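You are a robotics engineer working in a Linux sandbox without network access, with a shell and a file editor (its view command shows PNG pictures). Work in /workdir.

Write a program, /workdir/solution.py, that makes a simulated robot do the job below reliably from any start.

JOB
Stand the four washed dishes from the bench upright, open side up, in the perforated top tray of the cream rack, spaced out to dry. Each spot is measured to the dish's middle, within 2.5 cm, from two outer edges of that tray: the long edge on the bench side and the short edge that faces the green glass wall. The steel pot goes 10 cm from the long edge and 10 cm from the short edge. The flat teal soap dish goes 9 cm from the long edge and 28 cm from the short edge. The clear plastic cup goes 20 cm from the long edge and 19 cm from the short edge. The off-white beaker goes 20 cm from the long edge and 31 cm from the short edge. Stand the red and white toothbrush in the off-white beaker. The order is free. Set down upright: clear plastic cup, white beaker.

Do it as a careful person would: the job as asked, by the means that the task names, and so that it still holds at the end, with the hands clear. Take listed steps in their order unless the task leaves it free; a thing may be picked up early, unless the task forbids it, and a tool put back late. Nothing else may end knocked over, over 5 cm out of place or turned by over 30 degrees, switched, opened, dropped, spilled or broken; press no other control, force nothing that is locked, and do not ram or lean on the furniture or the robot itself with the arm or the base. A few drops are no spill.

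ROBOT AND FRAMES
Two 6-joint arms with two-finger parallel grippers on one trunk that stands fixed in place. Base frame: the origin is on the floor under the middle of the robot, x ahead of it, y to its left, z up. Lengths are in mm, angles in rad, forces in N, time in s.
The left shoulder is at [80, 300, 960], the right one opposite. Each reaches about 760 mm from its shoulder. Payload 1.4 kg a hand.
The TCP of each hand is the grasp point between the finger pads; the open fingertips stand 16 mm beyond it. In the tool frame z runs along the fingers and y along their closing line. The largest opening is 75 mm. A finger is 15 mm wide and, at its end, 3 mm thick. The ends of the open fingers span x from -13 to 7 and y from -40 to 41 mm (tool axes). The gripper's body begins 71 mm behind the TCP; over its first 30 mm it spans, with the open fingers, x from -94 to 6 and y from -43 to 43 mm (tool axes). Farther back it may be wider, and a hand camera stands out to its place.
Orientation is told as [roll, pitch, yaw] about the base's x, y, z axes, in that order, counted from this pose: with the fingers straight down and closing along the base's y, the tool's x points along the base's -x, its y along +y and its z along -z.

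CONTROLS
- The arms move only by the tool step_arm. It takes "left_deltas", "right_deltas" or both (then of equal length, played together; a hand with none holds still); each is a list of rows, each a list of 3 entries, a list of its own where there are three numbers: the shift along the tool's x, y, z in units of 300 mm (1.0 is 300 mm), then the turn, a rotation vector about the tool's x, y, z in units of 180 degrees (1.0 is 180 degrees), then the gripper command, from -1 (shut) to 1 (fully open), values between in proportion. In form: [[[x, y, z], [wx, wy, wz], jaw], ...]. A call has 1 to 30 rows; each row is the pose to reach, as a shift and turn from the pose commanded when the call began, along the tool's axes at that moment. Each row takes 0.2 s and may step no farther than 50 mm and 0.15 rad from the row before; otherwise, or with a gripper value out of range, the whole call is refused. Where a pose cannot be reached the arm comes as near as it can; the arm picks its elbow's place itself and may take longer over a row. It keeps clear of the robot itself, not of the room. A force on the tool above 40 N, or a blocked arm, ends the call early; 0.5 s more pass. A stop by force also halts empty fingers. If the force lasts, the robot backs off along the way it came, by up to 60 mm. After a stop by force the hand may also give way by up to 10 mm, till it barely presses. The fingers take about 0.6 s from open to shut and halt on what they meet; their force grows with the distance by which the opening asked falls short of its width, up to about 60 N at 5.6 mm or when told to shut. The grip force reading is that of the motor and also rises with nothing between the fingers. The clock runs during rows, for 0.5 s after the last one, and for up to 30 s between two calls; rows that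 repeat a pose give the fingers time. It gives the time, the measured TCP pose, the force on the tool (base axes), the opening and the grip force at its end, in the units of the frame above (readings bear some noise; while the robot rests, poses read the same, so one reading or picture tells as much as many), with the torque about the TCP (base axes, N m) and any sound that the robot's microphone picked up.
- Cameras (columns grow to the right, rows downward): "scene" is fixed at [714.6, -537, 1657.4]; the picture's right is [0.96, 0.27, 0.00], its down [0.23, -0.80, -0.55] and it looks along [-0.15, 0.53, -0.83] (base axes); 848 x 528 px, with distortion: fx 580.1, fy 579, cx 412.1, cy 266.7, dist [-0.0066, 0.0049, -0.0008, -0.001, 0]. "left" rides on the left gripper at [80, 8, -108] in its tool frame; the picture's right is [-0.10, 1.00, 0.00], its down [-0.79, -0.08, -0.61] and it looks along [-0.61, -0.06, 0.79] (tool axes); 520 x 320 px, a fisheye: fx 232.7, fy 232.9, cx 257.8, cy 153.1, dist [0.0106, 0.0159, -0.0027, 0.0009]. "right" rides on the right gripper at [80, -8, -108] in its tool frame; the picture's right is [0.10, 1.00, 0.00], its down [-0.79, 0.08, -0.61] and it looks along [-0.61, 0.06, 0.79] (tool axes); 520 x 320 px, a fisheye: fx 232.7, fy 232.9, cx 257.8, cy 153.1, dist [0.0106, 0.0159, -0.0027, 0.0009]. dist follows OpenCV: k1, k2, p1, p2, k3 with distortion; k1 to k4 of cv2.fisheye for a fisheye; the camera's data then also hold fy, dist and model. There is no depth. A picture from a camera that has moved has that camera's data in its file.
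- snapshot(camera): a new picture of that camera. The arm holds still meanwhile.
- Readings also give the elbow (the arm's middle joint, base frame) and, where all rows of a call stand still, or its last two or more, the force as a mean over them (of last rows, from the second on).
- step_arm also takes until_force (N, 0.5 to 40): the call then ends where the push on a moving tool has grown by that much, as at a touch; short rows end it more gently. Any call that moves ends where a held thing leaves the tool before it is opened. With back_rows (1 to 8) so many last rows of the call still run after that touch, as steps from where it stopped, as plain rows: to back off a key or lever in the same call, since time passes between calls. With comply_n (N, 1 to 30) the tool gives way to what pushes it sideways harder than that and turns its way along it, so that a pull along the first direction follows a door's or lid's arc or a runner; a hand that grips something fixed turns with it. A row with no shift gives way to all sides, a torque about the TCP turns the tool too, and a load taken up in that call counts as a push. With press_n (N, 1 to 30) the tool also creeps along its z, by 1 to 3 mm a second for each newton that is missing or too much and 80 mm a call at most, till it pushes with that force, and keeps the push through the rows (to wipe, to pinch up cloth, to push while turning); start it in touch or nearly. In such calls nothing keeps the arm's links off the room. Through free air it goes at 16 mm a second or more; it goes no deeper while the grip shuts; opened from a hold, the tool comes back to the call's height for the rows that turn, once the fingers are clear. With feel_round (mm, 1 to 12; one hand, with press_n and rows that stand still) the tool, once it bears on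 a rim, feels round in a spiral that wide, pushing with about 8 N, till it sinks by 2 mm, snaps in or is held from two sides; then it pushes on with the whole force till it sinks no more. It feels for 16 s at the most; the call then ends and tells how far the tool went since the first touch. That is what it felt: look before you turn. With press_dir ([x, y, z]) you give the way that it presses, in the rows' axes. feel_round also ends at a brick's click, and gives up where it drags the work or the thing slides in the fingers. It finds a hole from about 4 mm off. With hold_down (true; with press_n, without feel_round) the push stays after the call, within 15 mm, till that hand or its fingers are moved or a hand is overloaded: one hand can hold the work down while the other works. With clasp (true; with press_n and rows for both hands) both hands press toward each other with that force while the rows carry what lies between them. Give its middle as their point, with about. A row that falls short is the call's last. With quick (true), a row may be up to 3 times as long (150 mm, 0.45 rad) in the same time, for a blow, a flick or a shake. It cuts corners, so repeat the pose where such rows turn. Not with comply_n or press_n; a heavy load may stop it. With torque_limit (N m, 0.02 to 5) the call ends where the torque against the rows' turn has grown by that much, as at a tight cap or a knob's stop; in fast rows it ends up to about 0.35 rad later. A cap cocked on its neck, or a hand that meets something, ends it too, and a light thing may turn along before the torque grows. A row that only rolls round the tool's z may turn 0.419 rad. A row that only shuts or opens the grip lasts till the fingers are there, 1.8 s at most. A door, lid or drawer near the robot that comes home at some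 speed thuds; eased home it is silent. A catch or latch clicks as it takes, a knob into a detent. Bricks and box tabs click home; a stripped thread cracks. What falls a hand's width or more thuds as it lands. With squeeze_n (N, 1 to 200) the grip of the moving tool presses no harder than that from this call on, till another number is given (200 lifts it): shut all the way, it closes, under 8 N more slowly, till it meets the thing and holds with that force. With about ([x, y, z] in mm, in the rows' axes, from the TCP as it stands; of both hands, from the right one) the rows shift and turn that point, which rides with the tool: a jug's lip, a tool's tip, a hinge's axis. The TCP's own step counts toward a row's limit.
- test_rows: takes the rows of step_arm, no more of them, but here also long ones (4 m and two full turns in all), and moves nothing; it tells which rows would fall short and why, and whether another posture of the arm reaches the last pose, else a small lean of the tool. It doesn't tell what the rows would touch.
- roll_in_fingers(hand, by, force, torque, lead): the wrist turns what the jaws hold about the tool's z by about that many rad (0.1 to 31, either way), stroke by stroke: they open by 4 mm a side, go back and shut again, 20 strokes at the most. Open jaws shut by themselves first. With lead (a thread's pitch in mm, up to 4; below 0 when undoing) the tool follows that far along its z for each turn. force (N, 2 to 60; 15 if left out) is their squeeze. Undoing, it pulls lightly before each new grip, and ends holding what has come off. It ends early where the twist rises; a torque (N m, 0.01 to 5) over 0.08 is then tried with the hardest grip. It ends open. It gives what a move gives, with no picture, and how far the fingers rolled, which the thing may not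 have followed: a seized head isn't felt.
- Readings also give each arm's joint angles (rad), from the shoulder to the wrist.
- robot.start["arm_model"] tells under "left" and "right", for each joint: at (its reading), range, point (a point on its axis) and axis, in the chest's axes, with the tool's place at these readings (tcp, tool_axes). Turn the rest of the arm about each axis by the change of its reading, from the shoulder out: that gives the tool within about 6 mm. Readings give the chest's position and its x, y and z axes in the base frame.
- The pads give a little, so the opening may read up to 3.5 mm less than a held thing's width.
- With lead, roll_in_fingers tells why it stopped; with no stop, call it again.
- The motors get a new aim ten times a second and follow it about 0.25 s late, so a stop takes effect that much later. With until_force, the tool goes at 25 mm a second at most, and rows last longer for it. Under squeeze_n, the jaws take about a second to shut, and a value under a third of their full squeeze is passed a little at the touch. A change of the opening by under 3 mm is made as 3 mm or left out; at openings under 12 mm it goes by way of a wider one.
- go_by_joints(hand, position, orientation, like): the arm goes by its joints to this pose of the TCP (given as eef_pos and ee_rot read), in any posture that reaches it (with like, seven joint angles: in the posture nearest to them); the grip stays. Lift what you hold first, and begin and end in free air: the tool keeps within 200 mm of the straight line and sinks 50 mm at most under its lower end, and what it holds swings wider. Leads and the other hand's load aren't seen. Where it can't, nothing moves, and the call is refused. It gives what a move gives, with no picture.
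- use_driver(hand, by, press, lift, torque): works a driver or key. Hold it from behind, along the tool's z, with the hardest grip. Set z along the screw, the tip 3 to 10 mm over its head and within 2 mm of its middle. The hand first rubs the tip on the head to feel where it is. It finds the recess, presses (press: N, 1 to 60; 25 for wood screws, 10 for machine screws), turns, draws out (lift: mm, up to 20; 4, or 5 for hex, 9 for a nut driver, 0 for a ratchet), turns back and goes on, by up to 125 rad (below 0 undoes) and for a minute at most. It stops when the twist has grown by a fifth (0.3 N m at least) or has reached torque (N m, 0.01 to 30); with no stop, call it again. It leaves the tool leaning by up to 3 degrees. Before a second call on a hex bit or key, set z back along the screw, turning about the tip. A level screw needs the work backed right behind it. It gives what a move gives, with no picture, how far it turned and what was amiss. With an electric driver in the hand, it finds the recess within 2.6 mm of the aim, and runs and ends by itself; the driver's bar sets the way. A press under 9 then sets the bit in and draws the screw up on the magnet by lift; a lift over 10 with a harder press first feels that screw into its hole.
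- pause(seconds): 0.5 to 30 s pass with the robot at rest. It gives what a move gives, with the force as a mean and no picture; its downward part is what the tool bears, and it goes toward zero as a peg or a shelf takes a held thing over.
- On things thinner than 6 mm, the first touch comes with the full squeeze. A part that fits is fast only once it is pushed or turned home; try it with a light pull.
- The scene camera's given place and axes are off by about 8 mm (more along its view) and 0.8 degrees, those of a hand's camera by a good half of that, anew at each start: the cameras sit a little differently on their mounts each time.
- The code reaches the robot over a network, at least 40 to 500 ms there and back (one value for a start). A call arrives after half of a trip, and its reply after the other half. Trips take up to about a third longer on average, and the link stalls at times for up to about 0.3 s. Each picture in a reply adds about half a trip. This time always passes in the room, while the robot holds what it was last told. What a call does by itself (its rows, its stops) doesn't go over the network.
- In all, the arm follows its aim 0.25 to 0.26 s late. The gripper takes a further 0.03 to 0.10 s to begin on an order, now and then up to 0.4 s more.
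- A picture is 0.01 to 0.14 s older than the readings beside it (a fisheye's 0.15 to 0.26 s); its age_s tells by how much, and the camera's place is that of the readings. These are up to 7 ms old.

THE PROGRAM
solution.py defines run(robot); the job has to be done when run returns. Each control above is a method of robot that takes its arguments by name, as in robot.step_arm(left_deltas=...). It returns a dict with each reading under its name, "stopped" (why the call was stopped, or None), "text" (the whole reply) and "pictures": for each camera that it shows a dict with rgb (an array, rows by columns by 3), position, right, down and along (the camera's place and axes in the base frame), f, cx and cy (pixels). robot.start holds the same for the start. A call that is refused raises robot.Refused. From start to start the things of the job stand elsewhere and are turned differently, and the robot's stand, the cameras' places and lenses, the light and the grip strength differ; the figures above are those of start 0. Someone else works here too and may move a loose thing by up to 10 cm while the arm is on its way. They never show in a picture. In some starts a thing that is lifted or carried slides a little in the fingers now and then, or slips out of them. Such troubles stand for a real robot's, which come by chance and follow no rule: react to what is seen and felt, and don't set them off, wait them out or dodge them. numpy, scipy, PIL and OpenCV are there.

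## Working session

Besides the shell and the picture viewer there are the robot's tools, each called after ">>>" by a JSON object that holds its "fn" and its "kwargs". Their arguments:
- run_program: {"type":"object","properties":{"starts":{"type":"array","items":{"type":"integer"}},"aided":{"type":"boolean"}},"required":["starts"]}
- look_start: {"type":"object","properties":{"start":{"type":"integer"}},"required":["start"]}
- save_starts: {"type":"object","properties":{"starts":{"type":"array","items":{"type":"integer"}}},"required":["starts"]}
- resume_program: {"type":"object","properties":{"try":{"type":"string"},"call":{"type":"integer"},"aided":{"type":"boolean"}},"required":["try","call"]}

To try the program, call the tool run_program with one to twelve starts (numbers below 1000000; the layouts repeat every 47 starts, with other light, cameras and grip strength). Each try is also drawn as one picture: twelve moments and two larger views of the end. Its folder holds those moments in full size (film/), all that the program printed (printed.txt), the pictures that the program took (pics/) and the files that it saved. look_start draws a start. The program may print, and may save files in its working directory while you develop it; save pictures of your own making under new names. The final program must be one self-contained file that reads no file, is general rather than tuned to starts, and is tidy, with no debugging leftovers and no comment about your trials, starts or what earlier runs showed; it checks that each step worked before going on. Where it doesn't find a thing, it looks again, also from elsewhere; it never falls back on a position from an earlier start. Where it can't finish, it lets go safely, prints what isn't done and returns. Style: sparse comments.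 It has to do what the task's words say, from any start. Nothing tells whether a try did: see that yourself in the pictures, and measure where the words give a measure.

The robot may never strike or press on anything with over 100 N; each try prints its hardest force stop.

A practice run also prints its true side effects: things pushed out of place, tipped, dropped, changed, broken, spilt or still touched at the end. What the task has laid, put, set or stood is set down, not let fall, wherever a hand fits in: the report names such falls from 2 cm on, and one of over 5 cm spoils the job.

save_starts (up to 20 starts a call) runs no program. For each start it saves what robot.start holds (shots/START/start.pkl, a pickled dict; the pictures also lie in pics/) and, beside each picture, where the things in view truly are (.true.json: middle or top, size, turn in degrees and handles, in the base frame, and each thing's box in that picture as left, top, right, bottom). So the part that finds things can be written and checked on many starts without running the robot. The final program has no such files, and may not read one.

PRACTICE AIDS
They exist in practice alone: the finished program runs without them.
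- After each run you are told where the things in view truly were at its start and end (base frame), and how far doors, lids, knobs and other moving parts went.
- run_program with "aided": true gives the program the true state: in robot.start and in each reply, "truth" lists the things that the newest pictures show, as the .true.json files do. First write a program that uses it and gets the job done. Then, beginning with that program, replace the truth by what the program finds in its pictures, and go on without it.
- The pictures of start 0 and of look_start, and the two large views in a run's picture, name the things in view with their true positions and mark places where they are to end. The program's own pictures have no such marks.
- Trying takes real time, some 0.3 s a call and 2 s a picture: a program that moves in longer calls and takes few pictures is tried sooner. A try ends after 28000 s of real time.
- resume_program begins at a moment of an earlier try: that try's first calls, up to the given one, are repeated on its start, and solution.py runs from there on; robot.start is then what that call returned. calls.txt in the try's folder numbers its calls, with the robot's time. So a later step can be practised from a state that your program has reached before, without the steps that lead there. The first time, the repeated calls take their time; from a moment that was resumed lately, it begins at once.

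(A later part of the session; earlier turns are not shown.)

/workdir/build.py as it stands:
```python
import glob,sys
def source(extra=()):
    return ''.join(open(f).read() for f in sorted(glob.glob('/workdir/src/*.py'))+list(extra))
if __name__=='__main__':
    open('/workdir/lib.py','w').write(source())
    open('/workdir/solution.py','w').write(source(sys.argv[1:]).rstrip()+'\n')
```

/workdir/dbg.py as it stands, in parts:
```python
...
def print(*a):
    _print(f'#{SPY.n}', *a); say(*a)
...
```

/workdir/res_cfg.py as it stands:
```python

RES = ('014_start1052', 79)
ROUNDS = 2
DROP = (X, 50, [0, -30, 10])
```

```bash
cd /workdir && cat src/d_finding.py src/e_arm.py src/f_room.py
```

```text
# ---------------------------------------------------------------- finding things

COARSE, FINE = 2.0, 0.9
Fit = collections.namedtuple("Fit", "pose quality seen evidence")
BENCH_CELLS = shift(grid(np.arange(BENCH_EDGE, 540, 4), np.arange(-450, 560, 4), [BENCH_Z - TRAY_Z]))
TRAY_CELLS = shift(grid(np.arange(-120, 121, 4), np.arange(-176, 177, 4), [0]))


def edge_fit(view, thing, trials, blur):
    """For trial poses near the first: the summed support of the outline's runs, and how many are in view."""
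    pose = trials[0]
    points, directions = thing.outline(origin(inverse(pose) @ view.pose))
    flat = points.reshape(-1, 3)
    along = view.project(apply(pose, flat + 0.3 * directions.reshape(-1, 3))) - view.project(apply(pose, flat))
    along = (along / (norm(along)[:, None] + 1e-9)).astype(np.float32)
    pixels = view.project(apply(trials, flat))
    across, down = (view.sample(image, pixels) for image in view.edges(blur, thing.shading))
    runs = (len(trials), -1, RUN, 3)
    normal = norm((across * along[:, 1:] - down * along[:, :1]).reshape(runs).mean(2))
    tangent = norm((across * along[:, :1] + down * along[:, 1:]).reshape(runs)).mean(2)
    seen = view.sample(view.clear, pixels).reshape(runs[:3]).min(2)
    return (np.maximum(normal - 0.5 * tangent, 0) * seen).sum(1), seen.sum(1)


def tint_map(view, thing, cells):
    """How far each pixel has the thing's colour, judged against the colour of the ground at these cells."""
    smooth = cv2.GaussianBlur(view.channels, (0, 0), 1.0)
    pixels = view.project(origin(cells))[view.sees(origin(cells))]
    ground = np.median(view.sample(smooth, pixels), 0) if len(pixels) > 200 else np.median(smooth, (0, 1))
    return thing.tint(*np.moveaxis(smooth - ground, -1, 0)).astype(np.float32)


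def tint_fit(view, tint, points, trials):
    pixels = view.project(apply(trials, points))
    seen = view.sample(view.clear, pixels)
    return (view.sample(tint, pixels) * seen).sum(1) / (0.2 * seen.sum(1) + 0.8 * len(points))


def fit(views, thing, pose, spread, tint=None, pivot=None, firmness=0.25):
    """The pose near the given one whose outline fits best. Spread: shifts and turns about the pivot frame.

    Quality is the outline's mean support (0 to 1), seen the number of its runs in view.
    """
    spread = np.asarray(spread, float)
    free = np.flatnonzero(spread)
    if pivot is None:
        pivot = shift(apply(pose, thing.anchor[None])[0])
    inner = inverse(pivot) @ pose

    def poses(samples):
        changes = np.zeros((len(samples), 6))
        changes[:, free] = samples * spread[free]
        return pivot @ twist(changes) @ inner

    def support(trials, blur):
        total, seen = sum(np.array(edge_fit(view, thing, trials, blur)) for view in views)
        return (total + 0.3) / (seen + 2), seen, total - 0.15 * seen

    random = np.random.default_rng(0)
    samples = np.vstack([np.zeros(len(free)), random.normal(size=(600 * len(free), len(free)))])
    for step in range(5 + 2 * len(free)):
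        trials = poses(samples)
        merit = support(trials, COARSE if step < 1 + len(free) // 2 else FINE)[2] - firmness * (samples ** 2).sum(1)
        if tint is not None:
            merit += 6 * tint_fit(views[0], tint, thing.body, trials)
        elite = samples[np.argsort(-merit)[:10 * len(free)]]
        a, b, c = elite[(random.random((3, 70 * len(free))) ** 2 * len(elite)).astype(int)]
        samples = np.vstack([elite, a + 0.5 * (b - c) * random.random((len(a), 1))
                             + 0.2 * 0.7 ** step * random.normal(size=a.shape)])
    final = poses(samples[:1])
    return Fit(final[0], *(value[0] for value in support(final, FINE)))


def upright(pose):
    return pose[Z, Z] > 0.9


def on_ground(thing, pose, spread, rise=0):
    """The spread for fitting a thing that rests on something level."""
    return spread, spread, rise, 0, 0, 0 if thing.is_round and upright(pose) else spread / 70


def rate(view, thing, tint, guess):
    """Merit and pose of the best fit near a guess, judged by outline and colour."""
    found = fit([view], thing, guess, on_ground(thing, guess, 3), tint)
    return found.quality * np.sqrt(tint_fit(view, tint, thing.body, found.pose[None])[0]), found.pose


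def search(view, thing, tint, cells, rests):
    """The best few of what rate gives for the thing in these resting poses, anywhere on these cells."""
    probes = thing.anchor[None] if thing is BRUSH else thing.body
    colour = tint_fit(view, tint, probes - thing.anchor * [1, 1, 0], cells)
    cells = cells[colour > (0.4 if thing is DISH else 0.18)]
    tiles = np.floor(origin(cells)[:, :2] / 60) @ [1, 100]
    rough = []
    for tile, rest in itertools.product(np.unique(tiles), rests):
        trials = cells[tiles == tile] @ rest
        trials = np.roll(trials, len(trials) // 2, 0)
        total, seen = edge_fit(view, thing, trials, COARSE)
        merit = (total + 0.3) / (seen + 4) * np.sqrt(tint_fit(view, tint, thing.body, trials))
        rough.append((merit.max(), trials[merit.argmax()]))
    results = []
    for _, guess in sorted(rough, key=lambda result: -result[0]):
        if len(results) < 3 and all(norm(origin(guess) - origin(pose)) > 12 for _, pose in results):
            results.append(rate(view, thing, tint, guess))
    return results


def over_tray(pose, tray):
    return (abs(origin(inverse(tray) @ pose)[:2]) < TRAY_HALF).all()


def settled(thing, pose, tray):
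    """The pose, moved up or down till the thing rests on the bench or the tray."""
    lowest = (apply(pose, thing.balls[:, :3])[:, Z] - thing.balls[:, 3]).min()
    return shift(0, 0, (TRAY_Z if over_tray(pose, tray) else BENCH_Z) - lowest) @ pose


def end_for_end(tub, pose, tray):
    """The pose of a tub that lies in the same place, but with its mouth the other way."""
    middle = shift(apply(pose, tub.anchor[None])[0])
    return settled(tub, middle @ turn(Z, np.pi) @ inverse(middle) @ pose, tray)


def ground_tint(view, thing, tray, in_tray):
    """The thing's colour map for the bench, or for the tray, which was empty at first."""
    tint = tint_map(view, thing, tray @ BENCH_CELLS)
    return np.maximum(tint, tint_map(view, thing, tray @ TRAY_CELLS)) * view.changed if in_tray else tint


def sightings(view, thing, tray, tipped):
    """Merits and poses for the thing on the bench or in the tray, if asked also on its side."""
    results = []
    for cells in (BENCH_CELLS, TRAY_CELLS):
        tint = ground_tint(view, thing, tray, cells is TRAY_CELLS)
        results += search(view, thing, tint, tray @ cells, thing.rests)
        if tipped and len(thing.tipped):
            paled = tint if view.fisheye else np.maximum(tint, 0.7 * view.changed) * view.changed
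            results += [(0.9 * merit, pose) for merit, pose in search(view, thing, paled, tray @ cells, thing.tipped)]
    return results


def brush_in(beaker, yaw, lean, spin):
    """The toothbrush with its handle's end on the beaker's bottom."""
    return (beaker @ turn(Z, yaw) @ shift(-42 * np.tan(lean), 0, 5) @ turn(Y, np.pi / 2 + lean) @ turn(X, spin)
            @ shift(-87, 0, -BRUSH.axis_z))


def standing_brush(view, tint, beaker):
    """Merit and pose of the toothbrush leaning in the beaker, found by its red head."""
    trials = brush_in(beaker, *grid(np.radians(np.arange(0, 360, 4)), np.radians([20, 23, 26, 28]), [0]).T)
    merit = tint_fit(view, tint, BRUSH.head, trials) + 0.2 * tint_fit(view, tint, BRUSH.body, trials)
    return 0.6 * merit.max(), trials[merit.argmax()]


def unchanged(before, after, points):
    """The share of the earlier picture's edges round these points that are still there; 1 if they are hidden."""
    region = np.zeros_like(before.clear)
    cv2.fillConvexPoly(region, cv2.convexHull(before.project(points).round().astype(np.int32)), 1)
    region = (cv2.dilate(region, np.ones((5, 5), np.uint8)) & before.clear & after.clear) > 0
    old, new = (np.stack(view.edges(1.4, 0.4))[:, region] for view in (before, after))
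    weight = (old ** 2).sum((0, 2))
    return ((weight * (old * new).sum((0, 2))).sum() + 2) / ((weight ** 2).sum() + 2)


# ---------------------------------------------------------------- moving an arm

class Setback(Exception):
    """A step did not work out; the job goes on from a fresh look."""


class Moved(Setback):
    """A thing is no longer where it was."""


PADS = np.array([[-5.0, -40, -12], [-5, 40, -12]])
FRICTION = np.radians([0.14, 0.2, 0.25, 0.22, 0.2, 0.2])
FRICTION_PER_TORQUE = np.radians([0, 0.05, 0.03, 0.05, 0, 0])


def gravity_torques(side, q):
    frames = link_frames(side, q)
    out = np.stack([np.cos(q[..., 0]), np.sin(q[..., 0]), 0 * q[..., 0]], -1)
    shoulder, elbow, end, _, hand = ((origin(frame) * out).sum(-1) / 100
                                     for frame in frames[:-1] + (frames[-1] @ shift(-40, 0, -110),))
    return np.stack([0 * hand, 1.2 * elbow + 0.9 * end + hand - 3.1 * shoulder, 0.9 * end + hand - 1.9 * elbow,
                     hand - end, 0 * hand, 0 * hand], -1)


def joint_errors(side, q, errors):
    """How far the true joints lie from their readings: six offsets, and three joints that flex under gravity."""
    return errors[:6] + np.r_[0, errors[6:9], 0, 0] * gravity_torques(side, q)


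class Arm:
    """One arm, moved in true joint angles. Its commands lead the aim by the joints' friction and by their sag."""

    def __init__(self, robot, name, side):
        self.robot, self.name, self.side = robot, name, side
        self.reading = robot.start
        self.errors = np.zeros(15)
        view = View(robot.start["pictures"][name])
        self.given_mount = inverse(self.read_pose()) @ view.pose
        fingers = fit([view.at(self.given_mount)], Fingers(), np.eye(4), (3, 3, 6, 0.006, 0.006, 0.006),
                      pivot=self.given_mount, firmness=0.08).pose
        self.pads_in_view = apply(inverse(self.given_mount) @ fingers, PADS)
        self.opening, self.load = OPEN, None
        self.lead, self.sag = np.zeros(6), np.zeros(6)
        self.command = self.read_aim = solve_joints(side, self.read_pose())

    def read_pose(self):
        pose = shift(self.reading[self.name + "_eef_pos"])
        pose[:3, :3] = Rotation.from_euler("xyz", self.reading[self.name + "_ee_rot"]).as_matrix()
        return pose @ FINGERS_DOWN

    def true_joints(self, read):
        return read + joint_errors(self.side, read, self.errors)

    def read_joints(self, true):
        return true - joint_errors(self.side, true, self.errors)

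    @property
    def aim(self):
        return self.true_joints(self.read_aim)

    @property
    def joints(self):
        return self.true_joints(solve_joints(self.side, self.read_pose()))

    @property
    def tool(self):
        return forward(self.side, self.joints)

    @property
    def miss(self):
        return origin(self.tool) - origin(forward(self.side, self.aim))

    @property
    def mount(self):
        return self.given_mount @ twist(self.errors[9:])

    @property
    def gap(self):
        return self.reading[self.name + "_finger_gap"]

    def margin(self, q):
        """The angle left to the nearest joint limit."""
        read = self.read_joints(q)
        return np.minimum(read - JOINT_LOW, JOINT_HIGH - read).min(-1)

    def friction(self):
        return FRICTION + FRICTION_PER_TORQUE * abs(gravity_torques(self.side, self.read_aim))

    def joint_miss(self):
        """The turn of the joints that makes up for the miss, damped for when the arm is nearly straight."""
        back, weights = inverse(self.tool), np.repeat([1, 200], 3)
        slopes = untwist(back @ forward(self.side, self.joints + 1e-3 * np.eye(6))) * weights / 1e-3
        wanted = untwist(back @ forward(self.side, self.aim)) * weights
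        return np.linalg.solve(slopes @ slopes.T + 45 ** 2 * np.eye(6), slopes @ wanted)

    def look(self):
        view = View(self.robot.snapshot(camera=self.name)["pictures"][self.name])
        view.joints = solve_joints(self.side, view.pose @ inverse(self.given_mount))
        view.tool = forward(self.side, self.true_joints(view.joints))
        view.pose = view.tool @ self.mount
        return view.hide(placed(view.tool, hand_balls(self.side, self.gap, camera=False)), 0.5)

    def send(self, commands, openings, **options):
        for first in range(0, len(commands), 30):
            part = commands[first:first + 30]
            steps = untwist(inverse(forward(self.side, self.command)) @ forward(self.side, part))
            rows = [[(step[:3] / 300).tolist(), (step[3:] / np.pi).tolist(), float(2 * opening / OPEN - 1)]
                    for step, opening in zip(steps, openings[first:])]
            try:
                self.reading = self.robot.step_arm(**{self.name + "_deltas": rows}, **options)
            except self.robot.Refused as refusal:
                self.stay()
                raise Setback(f"a move of the {self.name} arm was refused: {refusal}")
            self.command = part[-1]
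            expected = forward(self.side, self.command - self.lead - self.sag)
            if self.reading["stopped"] or norm(origin(self.read_pose()) - origin(expected)) > 40:
                self.stay()
                self.command = self.read_aim
                if "left the tool" in (self.reading["stopped"] or ""):
                    self.load = None
                raise Setback(f"the {self.name} arm was stopped: {self.reading['stopped'] or 'it fell short'}")

    def stay(self):
        """Take the place where the tool has got to as the aim."""
        self.read_aim = solve_joints(self.side, self.read_pose())

    def follow(self, path, pace=36.0, correct=True):
        """Go through these joint angles by at most pace mm a row, making up for the last miss unless in touch."""
        if correct:
            if self.miss[Z] > 13:
                self.stay()
                raise Setback(f"the {self.name} arm is held up by something")
            error = self.joint_miss()
            lead = np.clip(self.lead + error, -self.friction(), self.friction())
            self.lead, self.sag = lead, np.clip(self.sag + self.lead + error - lead, -0.06, 0.06)
        commands = [self.command]
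        for aim in np.clip(self.read_joints(np.array(path)), JOINT_LOW - 0.04, JOINT_HIGH + 0.04):
            change, self.read_aim = aim - self.read_aim, aim
            self.lead = np.clip(self.lead + 2 * change, -self.friction(), self.friction())
            commands.append(np.clip(aim + self.lead + self.sag, JOINT_LOW - 0.06, JOINT_HIGH + 0.06))
        poses = forward(self.side, np.array(commands))
        steps = untwist(inverse(poses[:-1]) @ poses[1:])
        effort = np.r_[0, np.cumsum(np.maximum(norm(steps[:, :3]), 280 * norm(steps[:, 3:])) / pace + 1e-6)]
        marks = np.linspace(0, effort[-1], int(effort[-1]) + 2)[1:]
        self.send(np.stack([np.interp(marks, effort, column) for column in np.transpose(commands)], -1),
                  np.full(len(marks), self.opening))

    def settle(self, tolerance=2.0):
        for _ in range(3):
            if norm(self.miss) > tolerance:
                self.follow([self.aim], 5)

    def glide(self, tool, pace=12.0, correct=True):
        """Move the tool to this pose on a straight line."""
        start = forward(self.side, self.aim)
        path = solve_joints(self.side, start @ twist(np.linspace(0, 1, 9)[1:, None] * untwist(inverse(start) @ tool)))
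        if self.margin(path).min() < -0.2 or norm(origin(forward(self.side, path[-1])) - origin(tool)) > 8:
            raise Setback(f"the {self.name} arm cannot reach that far")
        self.follow(path, pace, correct)

    def touch_down(self, tool, beyond):
        """Come down to this pose, and up to so much lower, until the tool is held up."""
        self.glide(shift(0, 0, 7) @ tool, 8)
        self.settle()
        for depth in np.arange(0, beyond + 0.1, 3.5):
            self.glide(shift(0, 0, -depth) @ tool, 4, correct=False)
            if self.miss[Z] > 3.5:
                break
        self.stay()
        self.follow([self.aim], correct=False)

    def grip(self, opening, rows=1, **options):
        self.opening = opening
        self.send(np.tile(self.command, (rows, 1)), np.linspace(min(self.gap, OPEN), opening, rows + 1)[1:], **options)


# ---------------------------------------------------------------- keeping clear

def box_distance(points, low, high):
    outside = np.maximum(low - points, points - high)
    return norm(np.maximum(outside, 0)) + np.minimum(outside.max(-1), 0)


def clearance(balls, tray, things, sink=0.0):
    """The least room round each set of balls. Sink lowers bench and tray for fingertips and for what they hold."""
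    room = np.full(balls.shape[:-1], 60.0)
    near = balls[..., Z] - balls[..., 3] < max([900] + [pose[Z, 3] + 2 * thing.size for thing, pose in things.items()]) + 60
    points, radius = balls[near][:, :3], balls[near][:, 3]
    local = apply(inverse(tray), points) + [0, 0, TRAY_Z]
    across, height = abs(local[:, :2]), local[:, Z]
    edge = (across - TRAY_HALF).max(1)
    fence = np.minimum(abs(edge) - 5, norm(across - (TRAY_HALF - 16)) - 15)
    floors = np.minimum(np.hypot(np.maximum(BENCH_EDGE - local[:, X], 0), np.maximum(height - BENCH_Z, 0))
                        + np.minimum(height - BENCH_Z, 0), np.maximum(edge, height - TRAY_Z))
    distances = [floors + sink * (radius < 10),
                 np.hypot(np.maximum(fence, 0), np.maximum(height - RIM_Z, 0)) + np.minimum(np.maximum(fence, height - RIM_Z), 0),
                 box_distance(points, [-60, -425, 0], [178, 425, 872])]
    distances += [thing.distance(apply(inverse(pose), points)) for thing, pose in things.items()]
    room[near] = np.min(distances, 0) - radius
    return room.min(-1)


def route(arm, goal, tray, things):
    """A path in joint space that keeps clear. The load stays low and level, with room to slide in the fingers."""
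    load, share = arm.load, np.linspace(0, 1, 25)
    margin = 22 if load and load[0].size < OPEN / 2 else 30
    line = arm.aim + share[:, None] * (goal - arm.aim)
    arcs = np.sin(np.pi * share[:, None] * [1, 2, 3])
    scale = np.array([0.5, 0.7, 0.8, 1.2, 1, 1]) / np.array([[1], [2], [3]])

    def room(q):
        balls = arm_balls(arm.side, q, max(arm.gap, arm.opening))
        if load:
            balls = np.concatenate([balls, placed(shift(0, 0, -15) @ forward(arm.side, q) @ load[1], load[0].balls)], -2)
        return clearance(balls, tray, things)

    ends = room(line[[0, -1]])
    wanted = np.minimum(margin, np.minimum(ends[0] + 120 * share, ends[1] + 120 * (1 - share)))
    limit = min(0, arm.margin(line[[0, -1]]).min())

    def cost(bends):
        q = line + arcs @ (bends * scale)
        total = (np.maximum(wanted - room(q), 0) ** 2).sum(1) / 40 + 30 * (bends ** 2).sum((1, 2))
        if load:
            carried = forward(arm.side, q) @ load[1]
            total += carried[..., Z, 3].mean(1) / 10 + 30 * (1 - carried[..., Z, Z]).mean(1) * (load[0] is not BRUSH)
        return total + 500 * np.maximum(limit - arm.margin(q), 0).sum(1)

    random = np.random.default_rng(0)
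    best = np.zeros((1, 3, 6))
    if load or (room(line) < wanted - 1e-6).any():
        for step in range(14):
            a, b, c = best[random.integers(len(best), size=(3, 50))]
            trials = np.vstack([best, a + 0.5 * (b - c) + 0.2 * 0.78 ** step * random.normal(size=a.shape)])
            best = trials[np.argsort(cost(trials))[:6]]
    path = line + arcs @ (best[0] * scale)
    if (room(path) < np.minimum(wanted - 12, 6)).any() or arm.margin(path).min() < limit - 0.03:
        raise Setback(f"there is no clear way for the {arm.name} arm")
    return path[1:]
```

```bash
cd /workdir && cat src/g_grasps.py src/h_calibration.py
```

```text
# ---------------------------------------------------------------- choosing a grasp

BACK_OFF, LIFT, HOVER = 55.0, 32.0, 46.0

# Ways to take a thing. In its frame: the tool on arrival, and once the shutting fingers have lined the thing up.
# A grasp that is not firm only serves to bring the thing to where a firm one can take it.
Grasps = collections.namedtuple("Grasps", "arrival shut opening width cost firm", defaults=[True])
Plan = collections.namedtuple("Plan", "thing arm arrival held opening width firm")


def leaning(tilt, depth):
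    """The tool leaning toward -x, with the lowest corner of its fingertips this far below the origin."""
    return shift(-8 * np.sin(tilt), 0, TIP * np.cos(tilt) + 7 * abs(np.sin(tilt)) - depth) @ turn(Y, -tilt) @ FINGERS_DOWN


def brush_grasps(opening):
    along, tilt, askew, flip = grid([-78, -70, -50, -35, -15, 10], np.radians(np.arange(-50, 51, 2.5)),
                                    np.radians(np.arange(-30, 31, 10)), [0, np.pi]).T
    at = shift(along, 0, 0) @ turn(Z, flip)
    return Grasps(at @ turn(Z, askew) @ leaning(tilt, 0), at @ leaning(tilt, 0), opening, 6,
                  12 * askew ** 2 + abs(along + 35) / 20 + 2 * (along < -70) + (34 - opening) / 3)


def brush_hooks():
    """The shut fingertips on the toothbrush's neck, to pull it by its head. They lean sideways to reach far."""
    yaw, lean, rise, side = np.radians(grid(np.arange(-40, 41, 10), [30, 38, 46, 54], [0, 9, 18], [-90, 90])).T
    first, last = (shift(-52, 0, BRUSH.height + 4) @ turn(Z, yaw) @ turn(Y, -angle) @ turn(Z, side) @ leaning(0, 0)
                   for angle in (lean, lean - rise))
    return Grasps(first, last, 0, 0, 7 + 6 * yaw ** 2 + lean, False)


def outside_grasps(tub, shortfalls, firm, steepest=75):
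    yaw, tilt, depth, short = grid(np.radians(np.arange(0, 360, 10)), np.radians(np.arange(-steepest, steepest + 1, 5)),
                                   [31, 22, 13], shortfalls).T
    poses = backed_off(shift(0, 0, tub.height - depth) @ turn(Z, yaw) @ turn(Y, -tilt) @ FINGERS_DOWN, short)
    return Grasps(poses, poses, OPEN, 2 * tub.radius(tub.height - 10),
                  tilt ** 2 + (31 - depth) ** 2 / 110 + short ** 2 / 30, firm)


def rim_grasps(tub):
    index, tilt, askew, flip = grid(np.arange(36), np.radians(np.arange(-60, 61, 10)),
                                    np.radians(np.arange(0, 51, 10) if tub.height < tub.size else [0]), [0, np.pi]).T
    depth = min(tub.height - 6, 0.42 * tub.size)
    points, outward = (part[index.astype(int)] for part in
                       tub.ring(36, tub.radius(tub.height - depth / 2) - tub.lip / 2, tub.height - depth / 2))
    wall = shift(points) @ turn(Z, np.arctan2(outward[:, Y], outward[:, X]) - np.pi / 2) @ turn(X, -tub.flare)
    hand = turn(Z, flip) @ leaning(tilt, depth / 2)
    corner = (not tub.is_round) * abs(outward[:, X] * outward[:, Y])
    lever = norm(points[:, :2]) / 40 + abs(np.cross(points, outward)[:, Z]) / 10
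    return Grasps(wall @ turn(X, -askew) @ hand, wall @ hand, 20 + depth, tub.lip,
                  1.5 * tilt ** 2 + 10 * askew + 12 * corner + lever + 3 * (tub.size < OPEN / 2))


def grasps(thing, pose):
    if thing is BRUSH:
        return [brush_grasps(34), brush_grasps(20), brush_hooks()]
    if thing.size > OPEN / 2:
        return [rim_grasps(thing)]
    loose = outside_grasps(thing, [16, 20, 24], False) if upright(pose) else outside_grasps(thing, [1], False, 135)
    return [outside_grasps(thing, [1, 6, 12], True), rim_grasps(thing), loose]


def goal_pose(thing, tray):
    return tray @ shift(TRAY_HALF[X] - thing.spot[0], thing.spot[1] - TRAY_HALF[Y], 0)


def destinations(thing, tray, things):
    """Poses in which the thing may be let go, the poses just before them, and their costs."""
    yaws = np.radians(np.arange(0, 360, 10))
    if thing is not BRUSH:
        poses = goal_pose(thing, tray) @ turn(Z, yaws)
        return poses, shift(0, 0, HOVER) @ poses, 0 * yaws
    yaw, lean, spin = grid(yaws[::3], np.radians([7, 16]), yaws[::2]).T
    poses = brush_in(things[BEAKER], yaw, lean, spin)
    tips = apply(poses, np.array([[87, 0, BRUSH.axis_z]]))[:, 0]
    return poses, shift(origin(things[BEAKER]) + [0, 0, BEAKER.height + 34] - tips) @ poses, 6 * lean


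def stopovers(thing, pose, tool, tray):
    """Destinations for a thing that is to be taken anew: nearer to the hand, or turned if it lies on its side."""
    if upright(pose):
        way, distances = tool[:3, Z] * [-1, -1, 0], np.array([65, 50, 35, 20])
        poses, costs = shift(np.outer(distances, way / (norm(way) + 0.01))) @ pose, 17 - distances / 5
    else:
        x, y, yaw = grid([245, 270, 295], np.arange(-150, 301, 30), np.radians([-130, -110, 110, 130])).T
        lying = turn(Z, -np.arctan2(pose[Y, Z], pose[X, Z])) @ shift(-apply(pose, thing.anchor[None])[0]) @ pose
        poses = tray @ shift(x, y, 0) @ turn(Z, yaw) @ lying
        poses[:, Z, 3] = BENCH_Z + thing.foot
        costs = 8 + norm(origin(poses) - origin(pose)) / 60
    on_bench = origin(inverse(tray) @ poses)[:, X] > BENCH_EDGE + 35
    return poses, shift(0, 0, LIFT) @ poses, np.where(on_bench | over_tray(pose, tray), costs, np.inf)


def hand_cost(arm, tools, gap, tray, things, extra=None):
    """For each row of tool poses: a cost that grows as joints near their limits and the hand nears things."""
    q = solve_joints(arm.side, tools)
    margin = arm.margin(q).min(1)
    cost = np.where(margin > 0.02, np.maximum(0.25 - margin, 0) * 12, np.inf)
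    for part in np.array_split(np.flatnonzero(margin > 0.02), 1 + len(q) // 400):
        room = clearance(arm_balls(arm.side, q[part], gap), tray, things, sink=30).min(1, initial=60)
        if extra:
            room = np.minimum(room, extra(part))
        cost[part] += np.where(room > 3, np.maximum(22 - room, 0) ** 2 / 40, np.inf)
    return cost


def backed_off(tool, distance):
    return tool @ shift(0, 0, -np.asarray(distance, float))


def retreat(thing):
    """How far the hand backs off after letting go: the toothbrush needs room to settle in the beaker."""
    return 2 * BACK_OFF if thing is BRUSH else BACK_OFF


def pick_costs(arm, thing, pose, arrival, opening, tray, others):
    tools = backed_off((pose @ arrival)[:, None], [0, 15, 35, BACK_OFF])

    def round_thing(part):
        balls = placed(inverse(pose) @ tools[part], hand_balls(arm.side, opening))
        return 3 * (thing.distance(balls[..., :3], hollow=True) - balls[..., 3]).min((1, 2))

    return hand_cost(arm, tools, opening, tray, others, round_thing)


def best_place(plan, held, tray, things):
    """The cheapest destination for a thing that sits in the hand like this: its cost and its two poses."""
    thing, grip = plan.thing, inverse(held)
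    others = beside = bystanders(things, thing)
    ends, overs, costs = (destinations(thing, tray, others) if plan.firm
                          else stopovers(thing, things[thing], things[thing] @ grip, tray))
    final = ends @ grip
    tools = np.stack([final, overs @ grip, backed_off(final, 25), backed_off(final, retreat(thing))], 1)
    if thing is BRUSH and plan.firm:
        costs = costs + 2.5 + 9 * (ends[:, :2, X] * final[:, :2, Z]).sum(1)
        beside = {other: pose for other, pose in others.items() if other is not BEAKER}

    def round_load(part):
        return 10 + clearance(placed(ends[part], thing.balls), tray, beside, sink=40)

    costs = costs + hand_cost(plan.arm, tools, plan.opening, tray, others, round_load)
    return costs.min(), ends[costs.argmin()], overs[costs.argmin()]


def stands(brush):
    return brush is not None and brush[Z, X] < -0.7


def bystanders(things, thing):
    """What stays where it is while this thing is carried."""
    riders = (BEAKER, BRUSH) if thing is BEAKER and stands(things.get(BRUSH)) else (thing,)
    return {other: pose for other, pose in things.items() if other not in riders}


def choose_grasp(arms, thing, tray, things, failed):
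    """The cheapest plan for taking the thing to its place, or None. Grasps like the failed ones cost more."""
    others = {other: pose for other, pose in things.items() if other is not thing}
    best, bound = None, np.inf
    for ways, arm in itertools.product(grasps(thing, things[thing]), arms):
        costs = ways.cost + pick_costs(arm, thing, things[thing], ways.arrival, ways.opening, tray, others)
        for plan in failed:
            if plan.thing is thing and plan.arm is arm:
                costs = costs + 4 * (norm(untwist(plan.held @ ways.shut) / np.repeat([12, 0.3], 3)) < 1)
        for i in np.argsort(costs)[:60]:
            if costs[i] >= bound:
                break
            plan = Plan(thing, arm, ways.arrival[i], inverse(ways.shut[i]), ways.opening, ways.width, ways.firm)
            cost = costs[i] + best_place(plan, plan.held, tray, things)[0]
            if cost < bound:
                best, bound = plan, cost
    return best


# ---------------------------------------------------------------- calibration

ERROR_SPREAD = np.r_[[0.035] * 6, [0.001] * 3, 3, 3, 6, [0.007] * 3]
USUAL_ERRORS = np.r_[[0] * 6, [0.001] * 3, [0] * 6]


def viewpoints(arm, target, tray, things):
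    """Postures from which the hand's camera sees the target well, each as unlike the earlier ones as can be."""
    q = np.random.default_rng(1).uniform([-1.2, -0.7, 0.7, 0, -1, -1.7], [1.2, 1, 2.6, 1.35, 1, 1.7], (60000, 6))
    camera = forward(arm.side, q) @ arm.mount
    middle = origin(inverse(camera) @ target)
    reach = norm(middle)
    q = q[(middle @ [0, -0.3, 0.954] > 0.95 * reach) & (reach < 350) & (camera[:, Z, 3] - TRAY_Z > 0.66 * reach)]
    q = q[clearance(arm_balls(arm.side, q, OPEN), tray, things) > 35]
    apart = -norm(q - q.sum(0) / max(len(q), 1))
    for count in range(len(q)):
        chosen = q[apart.argmax()]
        yield chosen
        distance = norm((q - chosen) * [2, 2, 2, 1, 1, 0.6])
        apart = np.minimum(apart, distance) if count else distance


def adjust(arms, tray, sights):
    """Fit the arms' errors and the tray's pose to the cameras' poses over the tray; gives that pose."""
    spread = np.r_[15, 15, 0.02, ERROR_SPREAD, ERROR_SPREAD]
    usual = np.r_[0, 0, 0, USUAL_ERRORS, USUAL_ERRORS]

    def moved(values):
        return tray @ shift(values[0], values[1], 0) @ turn(Z, values[2])

    def misfit(values):
        parts = [(values - usual) / spread]
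        for arm, errors in zip(arms, values[3:].reshape(2, -1)):
            mount = arm.given_mount @ twist(errors[9:])
            parts.append((apply(inverse(mount), PADS) - arm.pads_in_view).ravel() / 0.6)
            if sights[arm]:
                q, seen = map(np.array, zip(*sights[arm]))
                camera = forward(arm.side, q + joint_errors(arm.side, q, errors)) @ mount
                parts.append((untwist(inverse(moved(values) @ seen) @ camera) / np.repeat([1.3, 0.0045], 3)).ravel())
        return np.concatenate(parts)

    values = least_squares(misfit, np.r_[0, 0, 0, arms[0].errors, arms[1].errors], loss="soft_l1", f_scale=2,
                           x_scale=spread, ftol=1e-4).x
    arms[0].errors, arms[1].errors = values[3:].reshape(2, -1)
    return moved(values)
```

```bash
cd /workdir && cat src/i_job.py; cat dbg.py verb.py
```

```text
# ---------------------------------------------------------------- the job

FOUND = 0.25
CLEAR_FIT = {DISH: 0.46, CUP: 0.31, BEAKER: 0.33, BRUSH: 0.15, POT: 0.33}
ROUNDS = 22
BRUSH_SWEEP = Tub("the room that the toothbrush may lean into", 165, 68, 0, 0, None, None, None)


class Job:
    def __init__(self, robot):
        self.robot = robot
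        self.arms = [Arm(robot, "left", 1), Arm(robot, "right", -1)]
        self.scene = self.first_scene = self.without_arms(View(robot.start["pictures"]["scene"]))
        self.tray = None
        self.things, self.missing, self.lost = {}, list(THINGS), set()
        self.doubts, self.failed, self.alarms = [], [], collections.Counter()
        self.strict = True

    def without_arms(self, view):
        for arm in self.arms:
            view.hide(arm_balls(arm.side, arm.joints, arm.gap, upper_arm=True), 8)
        return view

    def look(self):
        view = View(self.robot.snapshot(camera="scene")["pictures"]["scene"]).at(self.scene.pose)
        return self.without_arms(view)

    def obstacles(self):
        things = {**self.things, **(UNSEEN if set(self.missing) - self.lost else {})}
        if stands(things.get(BRUSH)):
            things[BRUSH_SWEEP] = things[BEAKER]
        return things

    def park(self, arm):
        """Draw the arm aside, to where it hides least of the tray and the bench."""
        area = apply(self.tray, grid(np.arange(-130, 480, 20), np.arange(-300, 440, 20), [0, 50]))
        postures = np.array([(arm.side * swing, *rest, 0, 0) for swing in (0.6, 0.9, 1.2)
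                             for rest in ((-0.1, 1.75, 1.1), (-0.5, 2.15, 0.9))])
        blank = copy.copy(self.scene)

        def hidden(q):
            blank.clear = np.ones_like(self.scene.clear)
            return (~blank.hide(arm_balls(arm.side, q, OPEN, upper_arm=True), 8).sees(area)).sum() + 20 * abs(q[0])

        goal = min(postures, key=hidden)
        if abs(goal - arm.aim).max() > 0.1:
            try:
                path = route(arm, goal, self.tray, self.obstacles())
            except Setback:
                path = [arm.aim - [0, 0.35, 0, 0, 0, 0], goal]
            arm.follow(path)

    def views(self, arm, target, count):
        for q in itertools.islice(viewpoints(arm, target, self.tray, self.obstacles()), count):
            with contextlib.suppress(Setback):
                arm.follow(route(arm, q, self.tray, self.obstacles()))
                yield arm.look()

    def calibrate(self):
        self.tray = find_tray(self.scene)
        for arm in self.arms:
            arm.follow([arm.aim - [0, 0.35, 0, 0, 0, 0]])
        for swing in (0.6, 1.2):
            if self.tray is None:
                for arm in self.arms:
                    arm.follow([np.r_[arm.side * swing, arm.aim[1:]]])
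                self.scene = self.look()
                self.tray = find_tray(self.scene)
        if self.tray is None:
            raise Setback("the rack's tray is nowhere to be seen")
        for arm in self.arms:
            self.park(arm)
        rough, sights = self.tray, {arm: [] for arm in self.arms}
        for arm in self.arms:
            for view in self.views(arm, self.tray, 14):
                found = register(view, self.tray)
                if found:
                    sights[arm].append((view.joints, found[0]))
                    self.tray = adjust(self.arms, rough, sights)
                if len(sights[arm]) == 7:
                    break
            self.park(arm)
        view = self.look()
        found = register(view, rough) or register(self.scene, rough)
        if not found or min(map(len, sights.values())) < 3:
            raise Setback("the cameras cannot make out the tray's holes")
        self.scene = self.first_scene = view.at(self.tray @ found[0])

    def doubted(self, thing, pose):
        """How often the hand's camera has failed to find the thing at this place."""
        return sum(other is thing and norm(origin(pose) - origin(place)) < 12 for other, place in self.doubts)

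    def locate(self, view, thing, stayed):
        """The likeliest pose of the thing in this picture, or None. Stayed: merit and pose where it last was."""
        def credit(merit, pose):
            return merit - 0.07 * self.doubted(thing, pose)

        results = sightings(view, thing, self.tray, tipped=thing in self.things and credit(*stayed) < FOUND + 0.1)
        merit, pose = max(results + [stayed], key=lambda result: credit(*result))
        return pose if merit > FOUND else None

    def find(self, view):
        """Look for the missing things in this picture, first for those that seem to be where they last were."""
        stayed = {thing: (0, self.tray) for thing in self.missing}
        for thing in set(self.missing) & set(self.things):
            last = self.things[thing]
            tint = ground_tint(view, thing, self.tray, over_tray(last, self.tray))
            if thing is BRUSH and stands(last):
                merit, pose = standing_brush(view, tint, self.things[BEAKER])
            else:
                merit, pose = rate(view, thing, tint, settled(thing, last, self.tray))
            stayed[thing] = 1.25 * merit, pose
        for thing in sorted(self.missing, key=lambda thing: (stayed[thing][0] < FOUND + 0.1, thing is CUP, thing is BRUSH)):
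            rest = copy.copy(view)
            for other in set(THINGS) - {BRUSH, *self.missing}:
                rest.hide_thing(other, self.things[other])
            pose = self.locate(rest, thing, stayed[thing])
            if pose is not None:
                self.things[thing] = pose
                self.missing.remove(thing)

    def survey(self):
        """Find all things with the scene camera, and those that it misses with the hands' cameras."""
        view = self.look()
        view.compare(self.first_scene)
        if unchanged(self.scene, view, apply(self.tray, on_floor(HOLES))) < 0.3:
            moved = find_tray(view)
            self.tray = self.tray if moved is None else moved
        self.scene, self.missing = view, list(THINGS)
        self.find(view)
        places = [self.things[thing] for thing in self.missing if thing in self.things]
        for place in places + list(self.tray @ shift([0, 300, 300, 300], [0, 50, -200, 300], 0)):
            arm = self.arms[int(place[Y, 3] < 0)]
            if set(self.missing) - self.lost:
                for view in self.views(arm, place, 1):
                    self.find(view)
                self.park(arm)
        self.lost = set(self.missing)

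    def watch(self, arm, scene):
        """Make sure in this scene picture that the things are still where they were."""
        things = self.things
        if arm.load:
            scene.hide_thing(arm.load[0], arm.tool @ arm.load[1])
            things = bystanders(things, arm.load[0])
        for thing, pose in things.items():
            watched = thing not in self.missing and self.alarms[thing] < 3
            if watched and unchanged(self.scene, scene, apply(pose, thing.balls[:, :3])) < 0.4:
                self.alarms[thing] += 1
                self.missing.append(thing)
                raise Moved(f"the {thing.name} has been moved")

    def facing(self, view, thing, pose):
        return view.facing(apply(pose, thing.anchor[None])[0], self.tray, bystanders(self.things, thing))

    def travel(self, arm, tool):
        path = route(arm, solve_joints(arm.side, tool), self.tray, bystanders(self.things, arm.load and arm.load[0]))
        arm.follow(path[:18], 22 if arm.load else 36)
        arm.follow(path[18:], 20 if arm.load else 30)

    def approach(self, plan):
        """Bring the open fingers round the thing, taking its pose anew on the way in."""
        arm, thing = plan.arm, plan.thing
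        arm.opening = plan.opening
        self.travel(arm, backed_off(self.things[thing] @ plan.arrival, BACK_OFF))
        for distance in (30, 12):
            pose, view = self.things[thing], arm.look()
            self.watch(arm, self.look())
            views, spread = [self.facing(view, thing, pose)], on_ground(thing, pose, 3.5, 3.5)
            found = fit(views, thing, pose, spread)
            if not upright(pose):
                other = fit(views, thing, end_for_end(thing, pose, self.tray), spread)
                if other.quality > found.quality + 0.04:
                    self.things[thing] = other.pose
                    raise Moved(f"the {thing.name} lies the other way round")
            if found.seen > 12 and found.quality < CLEAR_FIT[thing] * 0.75 ** self.doubted(thing, pose):
                self.doubts.append((thing, pose))
                raise Moved(f"the {thing.name} is not where it seemed to be")
            self.things[thing] = found.pose
            tool = found.pose @ plan.arrival
            arm.glide(backed_off(tool, distance))
        if thing is BRUSH:
            arm.touch_down(tool, 7 if plan.firm else 14)
        else:
            arm.settle()
            arm.glide(tool, 5)
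            arm.settle(3)

    def lift(self, plan):
        arm, thing = plan.arm, plan.thing
        arm.grip(0, squeeze_n=thing.squeeze)
        if not max(plan.width - 6, 0.5) < arm.gap < plan.width + 12:
            raise Setback(f"the fingers missed the {thing.name}")
        arm.load = thing, plan.held
        arm.stay()
        arm.glide(shift(0, 0, LIFT) @ backed_off(arm.tool, 10), 6, correct=False)
        arm.settle(8)
        self.see_load(arm)

    def see_load(self, arm):
        """Take the load's pose in the hand anew from the pictures."""
        thing, held = arm.load
        hand, scene = arm.look(), self.look()
        tool = hand.tool
        views = [self.facing(view, thing, tool @ held) for view in (hand, scene)]
        spread = np.array([4, 1, 3, 0.02, 0.08, 0.02] if thing is BRUSH else [4, 1.5, 4, 0.06, 0.08, 0.06])
        near, far = (fit(views, thing, tool @ held, scale * spread, pivot=tool) for scale in (1, 2.5))
        found = far if far.evidence > near.evidence + 2 else near
        if found.quality > 0.22:
            now = inverse(tool) @ found.pose
            arm.load = thing, now @ turn(Z, -heading(inverse(held) @ now) * thing.is_round)
        elif self.strict:
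            raise Setback(f"the {thing.name} does not sit in the hand as it should")
        self.watch(arm, scene)

    def destination(self, plan):
        """Where to let go of the load, and the pose just before that."""
        cost, end, over = best_place(plan, plan.arm.load[1], self.tray, self.things)
        if not np.isfinite(cost):
            raise Setback(f"the {plan.thing.name} cannot be set down the way it sits in the hand")
        return end, over

    def drag(self, plan):
        """Draw the thing nearer under the fingertips."""
        arm, thing = plan.arm, plan.thing
        sink = arm.tool[Z, 3] - 7 - (self.things[thing] @ plan.arrival)[Z, 3]
        self.things[thing] = best_place(plan, plan.held, self.tray, self.things)[1]
        arm.glide(shift(0, 0, -7) @ arm.tool, 4, correct=False)
        arm.glide(shift(0, 0, sink) @ self.things[thing] @ inverse(plan.held), 6, correct=False)
        arm.stay()
        arm.glide(shift(0, 0, LIFT) @ arm.tool)

    def set_down(self, plan, end, over):
        arm, thing = plan.arm, plan.thing
        self.travel(arm, over @ inverse(arm.load[1]))
        self.see_load(arm)
        grip = inverse(arm.load[1])
        arm.glide(over @ grip)
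        if thing is BRUSH and stands(end):
            arm.settle()
            arm.glide(shift(0, 0, 40) @ end @ grip, 10)
        arm.touch_down(end @ grip, 10.5)
        self.things[thing], arm.load = end, None
        arm.grip(plan.opening, rows=4)
        arm.glide(backed_off(arm.tool, 25))
        arm.glide(backed_off(forward(arm.side, arm.aim), retreat(thing) - 25), 16)

    def withdraw(self, plan):
        """After a setback: put back what the hand still holds, let go and rise clear."""
        arm, thing = plan.arm, plan.thing
        for attempts_left in (2, 1, 0):
            if arm.load:
                with contextlib.suppress(Setback):
                    arm.follow([arm.aim - [0, 0.05, 0, 0, 0, 0]], 10)
                    self.see_load(arm)
                    end = self.things[thing] if attempts_left else settled(thing, arm.tool @ arm.load[1], self.tray)
                    self.set_down(plan, end, shift(0, 0, LIFT) @ end)
        arm.load = None
        arm.grip(plan.opening, rows=4)
        arm.stay()
        arm.follow([arm.aim - [0, 0.04, 0, 0, 0, 0]], 10)
        arm.follow([arm.aim + [0, -0.22, 0.12, 0, 0, 0]], 20)

    def fetch(self, plan):
        self.strict = self.failures(plan.thing) < 3
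        try:
            self.approach(plan)
            if plan.opening:
                self.lift(plan)
                self.set_down(plan, *self.destination(plan))
            else:
                self.drag(plan)
            if not plan.firm:
                self.failed.append(plan)
        except Setback as setback:
            print(setback)
            if not isinstance(setback, Moved):
                self.failed.append(plan)
            self.strict = False
            self.withdraw(plan)

    def failures(self, thing):
        return sum(plan.thing is thing for plan in self.failed)

    def in_place(self, thing, tolerance=18):
        if thing in self.missing:
            return False
        pose = self.things[thing]
        if thing is BRUSH:
            return stands(pose) and BEAKER not in self.missing and upright(self.things[BEAKER])
        return upright(pose) and norm(origin(pose) - origin(goal_pose(thing, self.tray))) < tolerance

    def next_plan(self):
        for thing in THINGS:
            ready = thing is not BRUSH or self.in_place(BEAKER, 22)
            if ready and thing not in self.missing and not self.in_place(thing) and self.failures(thing) < 7:
                plan = choose_grasp(self.arms, thing, self.tray, self.things, self.failed)
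                if plan:
                    return plan
        return None

    def work(self):
        self.calibrate()
        for rounds_left in range(ROUNDS, -1, -1):
            try:
                for arm in self.arms:
                    self.park(arm)
                self.survey()
                plan = rounds_left and self.next_plan()
                if not plan:
                    return
                self.fetch(plan)
            except Setback as setback:
                print(setback)


def run(robot):
    job = Job(robot)
    try:
        job.work()
    except Setback as setback:
        print(setback)
    undone = [thing.name for thing in THINGS if not job.in_place(thing, 23)]
    print("Not in place: " + ", ".join(undone) if undone else "Everything is in place.")


# ================= DEBUG
import pickle, time, traceback
np.set_printoptions(precision=1, suppress=True, linewidth=200)
LOG = []
SEEN = {}; STATE = {}
class Spy:
    def __init__(s, r): s.r = r; s.start = r.start; s.Refused = r.Refused; s.n = 0; s.pics = 0; s.note(r.start)
    def note(s, out):
        for t in out.get('truth') or []: SEEN[t['name'].split()[-1]] = t
    def __getattr__(s, k):
        def f(**kw):
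            out = getattr(s.r, k)(**kw); s.n += 1; s.note(out)
            LOG.append((s.n, k, kw, {a: b for a, b in out.items() if a != 'arm_model'}))
            if k == 'snapshot' and 'JOB' in globals(): STATE[s.n] = {KEYS[t]: p for t, p in JOB.things.items() if t in KEYS}
            if out.get('stopped'): print('STOPPED', out['stopped'])
            extra = [l for l in out['text'].split('\n') if l and not l.startswith(('time_s', 'left', 'right', 'chest'))]
            if extra and k != 'snapshot': say('TEXT', extra[:3])
            return out
        return f
def wrap(owner, name, after):
    get = (lambda: globals()[name]) if owner is None else (lambda: getattr(owner, name))
    inner = get()
    def f(*a, **k):
        t = time.time(); r = inner(*a, **k); after(r, time.time() - t, *a, **k); return r
    if owner is None: globals()[name] = f
    else: setattr(owner, name, f)
def d6(p): e = untwist(p); return np.r_[e[:3], np.degrees(e[3:])]
def miss(arm): return arm.miss
KEYS = {POT: 'pot', DISH: 'dish', CUP: 'cup', BEAKER: 'beaker', BRUSH: 'toothbrush'}
def versus(thing, pose):
    t = SEEN.get(KEYS[thing]); tr = SEEN.get('tray')
    if not t or not tr: return ''
    true = shift(tr['top']) @ turn(Z, np.radians(tr['yaw'] + 90))
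    mid = [0, 3, 5.] if thing is BRUSH else [0, 0, thing.height / 2]
    return f"err {apply(inverse(JOB.tray) @ pose, np.array([mid]))[0] - apply(inverse(true), np.array([t['centre']], float))[0]} tilt {t['tilt']}/{np.degrees(np.arccos(min(1, abs(pose[2, 0 if thing is BRUSH else 2])))):.0f}"
OUT = open('dbg.txt', 'w'); _print = print
def print(*a):
    _print(f'#{SPY.n}', *a); say(*a)
def say(*a): _print(f'#{SPY.n}', *a, file=OUT, flush=True)
VERBOSE = globals().get('VERBOSE', 1)
def _send(r, t, arm, aims, *a, **k):
    if VERBOSE > 1: say('   send', len(aims), 'miss', miss(arm), 'F', arm.reading[arm.name + '_wrist_force'], 'gap', arm.gap)
wrap(Arm, 'send', _send)
wrap(Arm, 'touch_down', lambda r, t, arm, tool, b: say('down', origin(arm.tool) - origin(tool)))
wrap(Arm, 'grip', lambda r, t, arm, o, *a, **k: say('grip', o, 'gap', arm.gap, 'F', arm.reading[arm.name + '_finger_force'], 'miss', miss(arm)))
def _fit(r, t, views, thing, pose, spread, tint=None, **k):
    if thing in KEYS and views[0].fisheye and tint is None:
        say('fit', len(views), thing.name, f'q {r[1]:.2f} seen {r[2]:.0f} ev {r[3]:.1f}', 'moved', d6(inverse(pose) @ r[0]), versus(thing, r[0]))
        FITS.append((SPY.n - 1, KEYS[thing], [v.pose for v in views], pose, tuple(r), views[0].tool))
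FITS = []
wrap(None, 'fit', _fit)
wrap(None, 'choose_grasp', lambda r, t, arms, thing, tray, things, failed: say('PLAN', thing.name, r and (r.arm.name, f'firm {r.firm} open {r.opening} place {best_place(r, r.held, tray, things)[0]:.1f} tilt {np.degrees(np.arccos(-(things[thing] @ r.arrival)[2, 2])):.0f} askew {norm(d6(r.held @ r.arrival)[3:]):.0f}', origin(r.arrival).round().tolist())))
wrap(Job, 'calibrate', lambda r, t, job: say('CAL', f'{t:.0f}s', origin(job.tray), np.degrees(heading(job.tray)).round(1), SEEN.get('tray'), [(np.degrees(a.errors[:6]), a.errors[6:9] * 1000, a.errors[9:12]) for a in job.arms]))
wrap(Job, 'survey', lambda r, t, job, *a, **k: say('SURVEY', [(KEYS[th], origin(inverse(job.tray) @ p).round().tolist(), versus(th, p)) for th, p in job.things.items() if th in KEYS]))
def _unch(r, t, a, b, pts):
    if r < 0.7: say('unchanged', round(r, 2), origin(inverse(JOB.tray) @ shift(pts.mean(0))).round().tolist())
wrap(None, 'unchanged', _unch)
wrap(Job, 'locate', lambda r, t, job, view, thing, stayed: (r is None or 0 < stayed[0] < .35 or view.fisheye) and say('locate', thing.name, 'hand' if view.fisheye else '', f'stayed {stayed[0]:.2f}', r is not None))
def _init(r, t, job, robot):
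    global JOB; JOB = job
wrap(Job, '__init__', _init)
_run = run
def run(robot):
    global SPY
    SPY = Spy(robot); t = time.time()
    try:
        _run(SPY)
    except Exception:
        print(traceback.format_exc())
    print(f'time {time.time() - t:.0f} cpu {time.process_time():.0f}')
    pickle.dump(dict(log=LOG, state=STATE, mounts=[a.given_mount for a in JOB.arms], fits=FITS, tray=JOB.tray, scene=JOB.scene.pose, errors=[a.errors for a in JOB.arms], start=dict(robot.start)), open('log.pkl', 'wb'))
VERBOSE = 2
```

```bash
cd /workdir && python3 build.py verb.py dbg.py && python3 -c "import ast;ast.parse(open('solution.py').read())" && python3 -c "print([47*(50+i)+l for i,l in enumerate([10,14,15,16,19,20,22,26,27,29])])" && ls runs | tail -5
```

```text
[2360, 2411, 2459, 2507, 2557, 2605, 2654, 2705, 2753, 2802]
018_start1052
019_start1052
020_start1052
021_start1052
022_start1052
```

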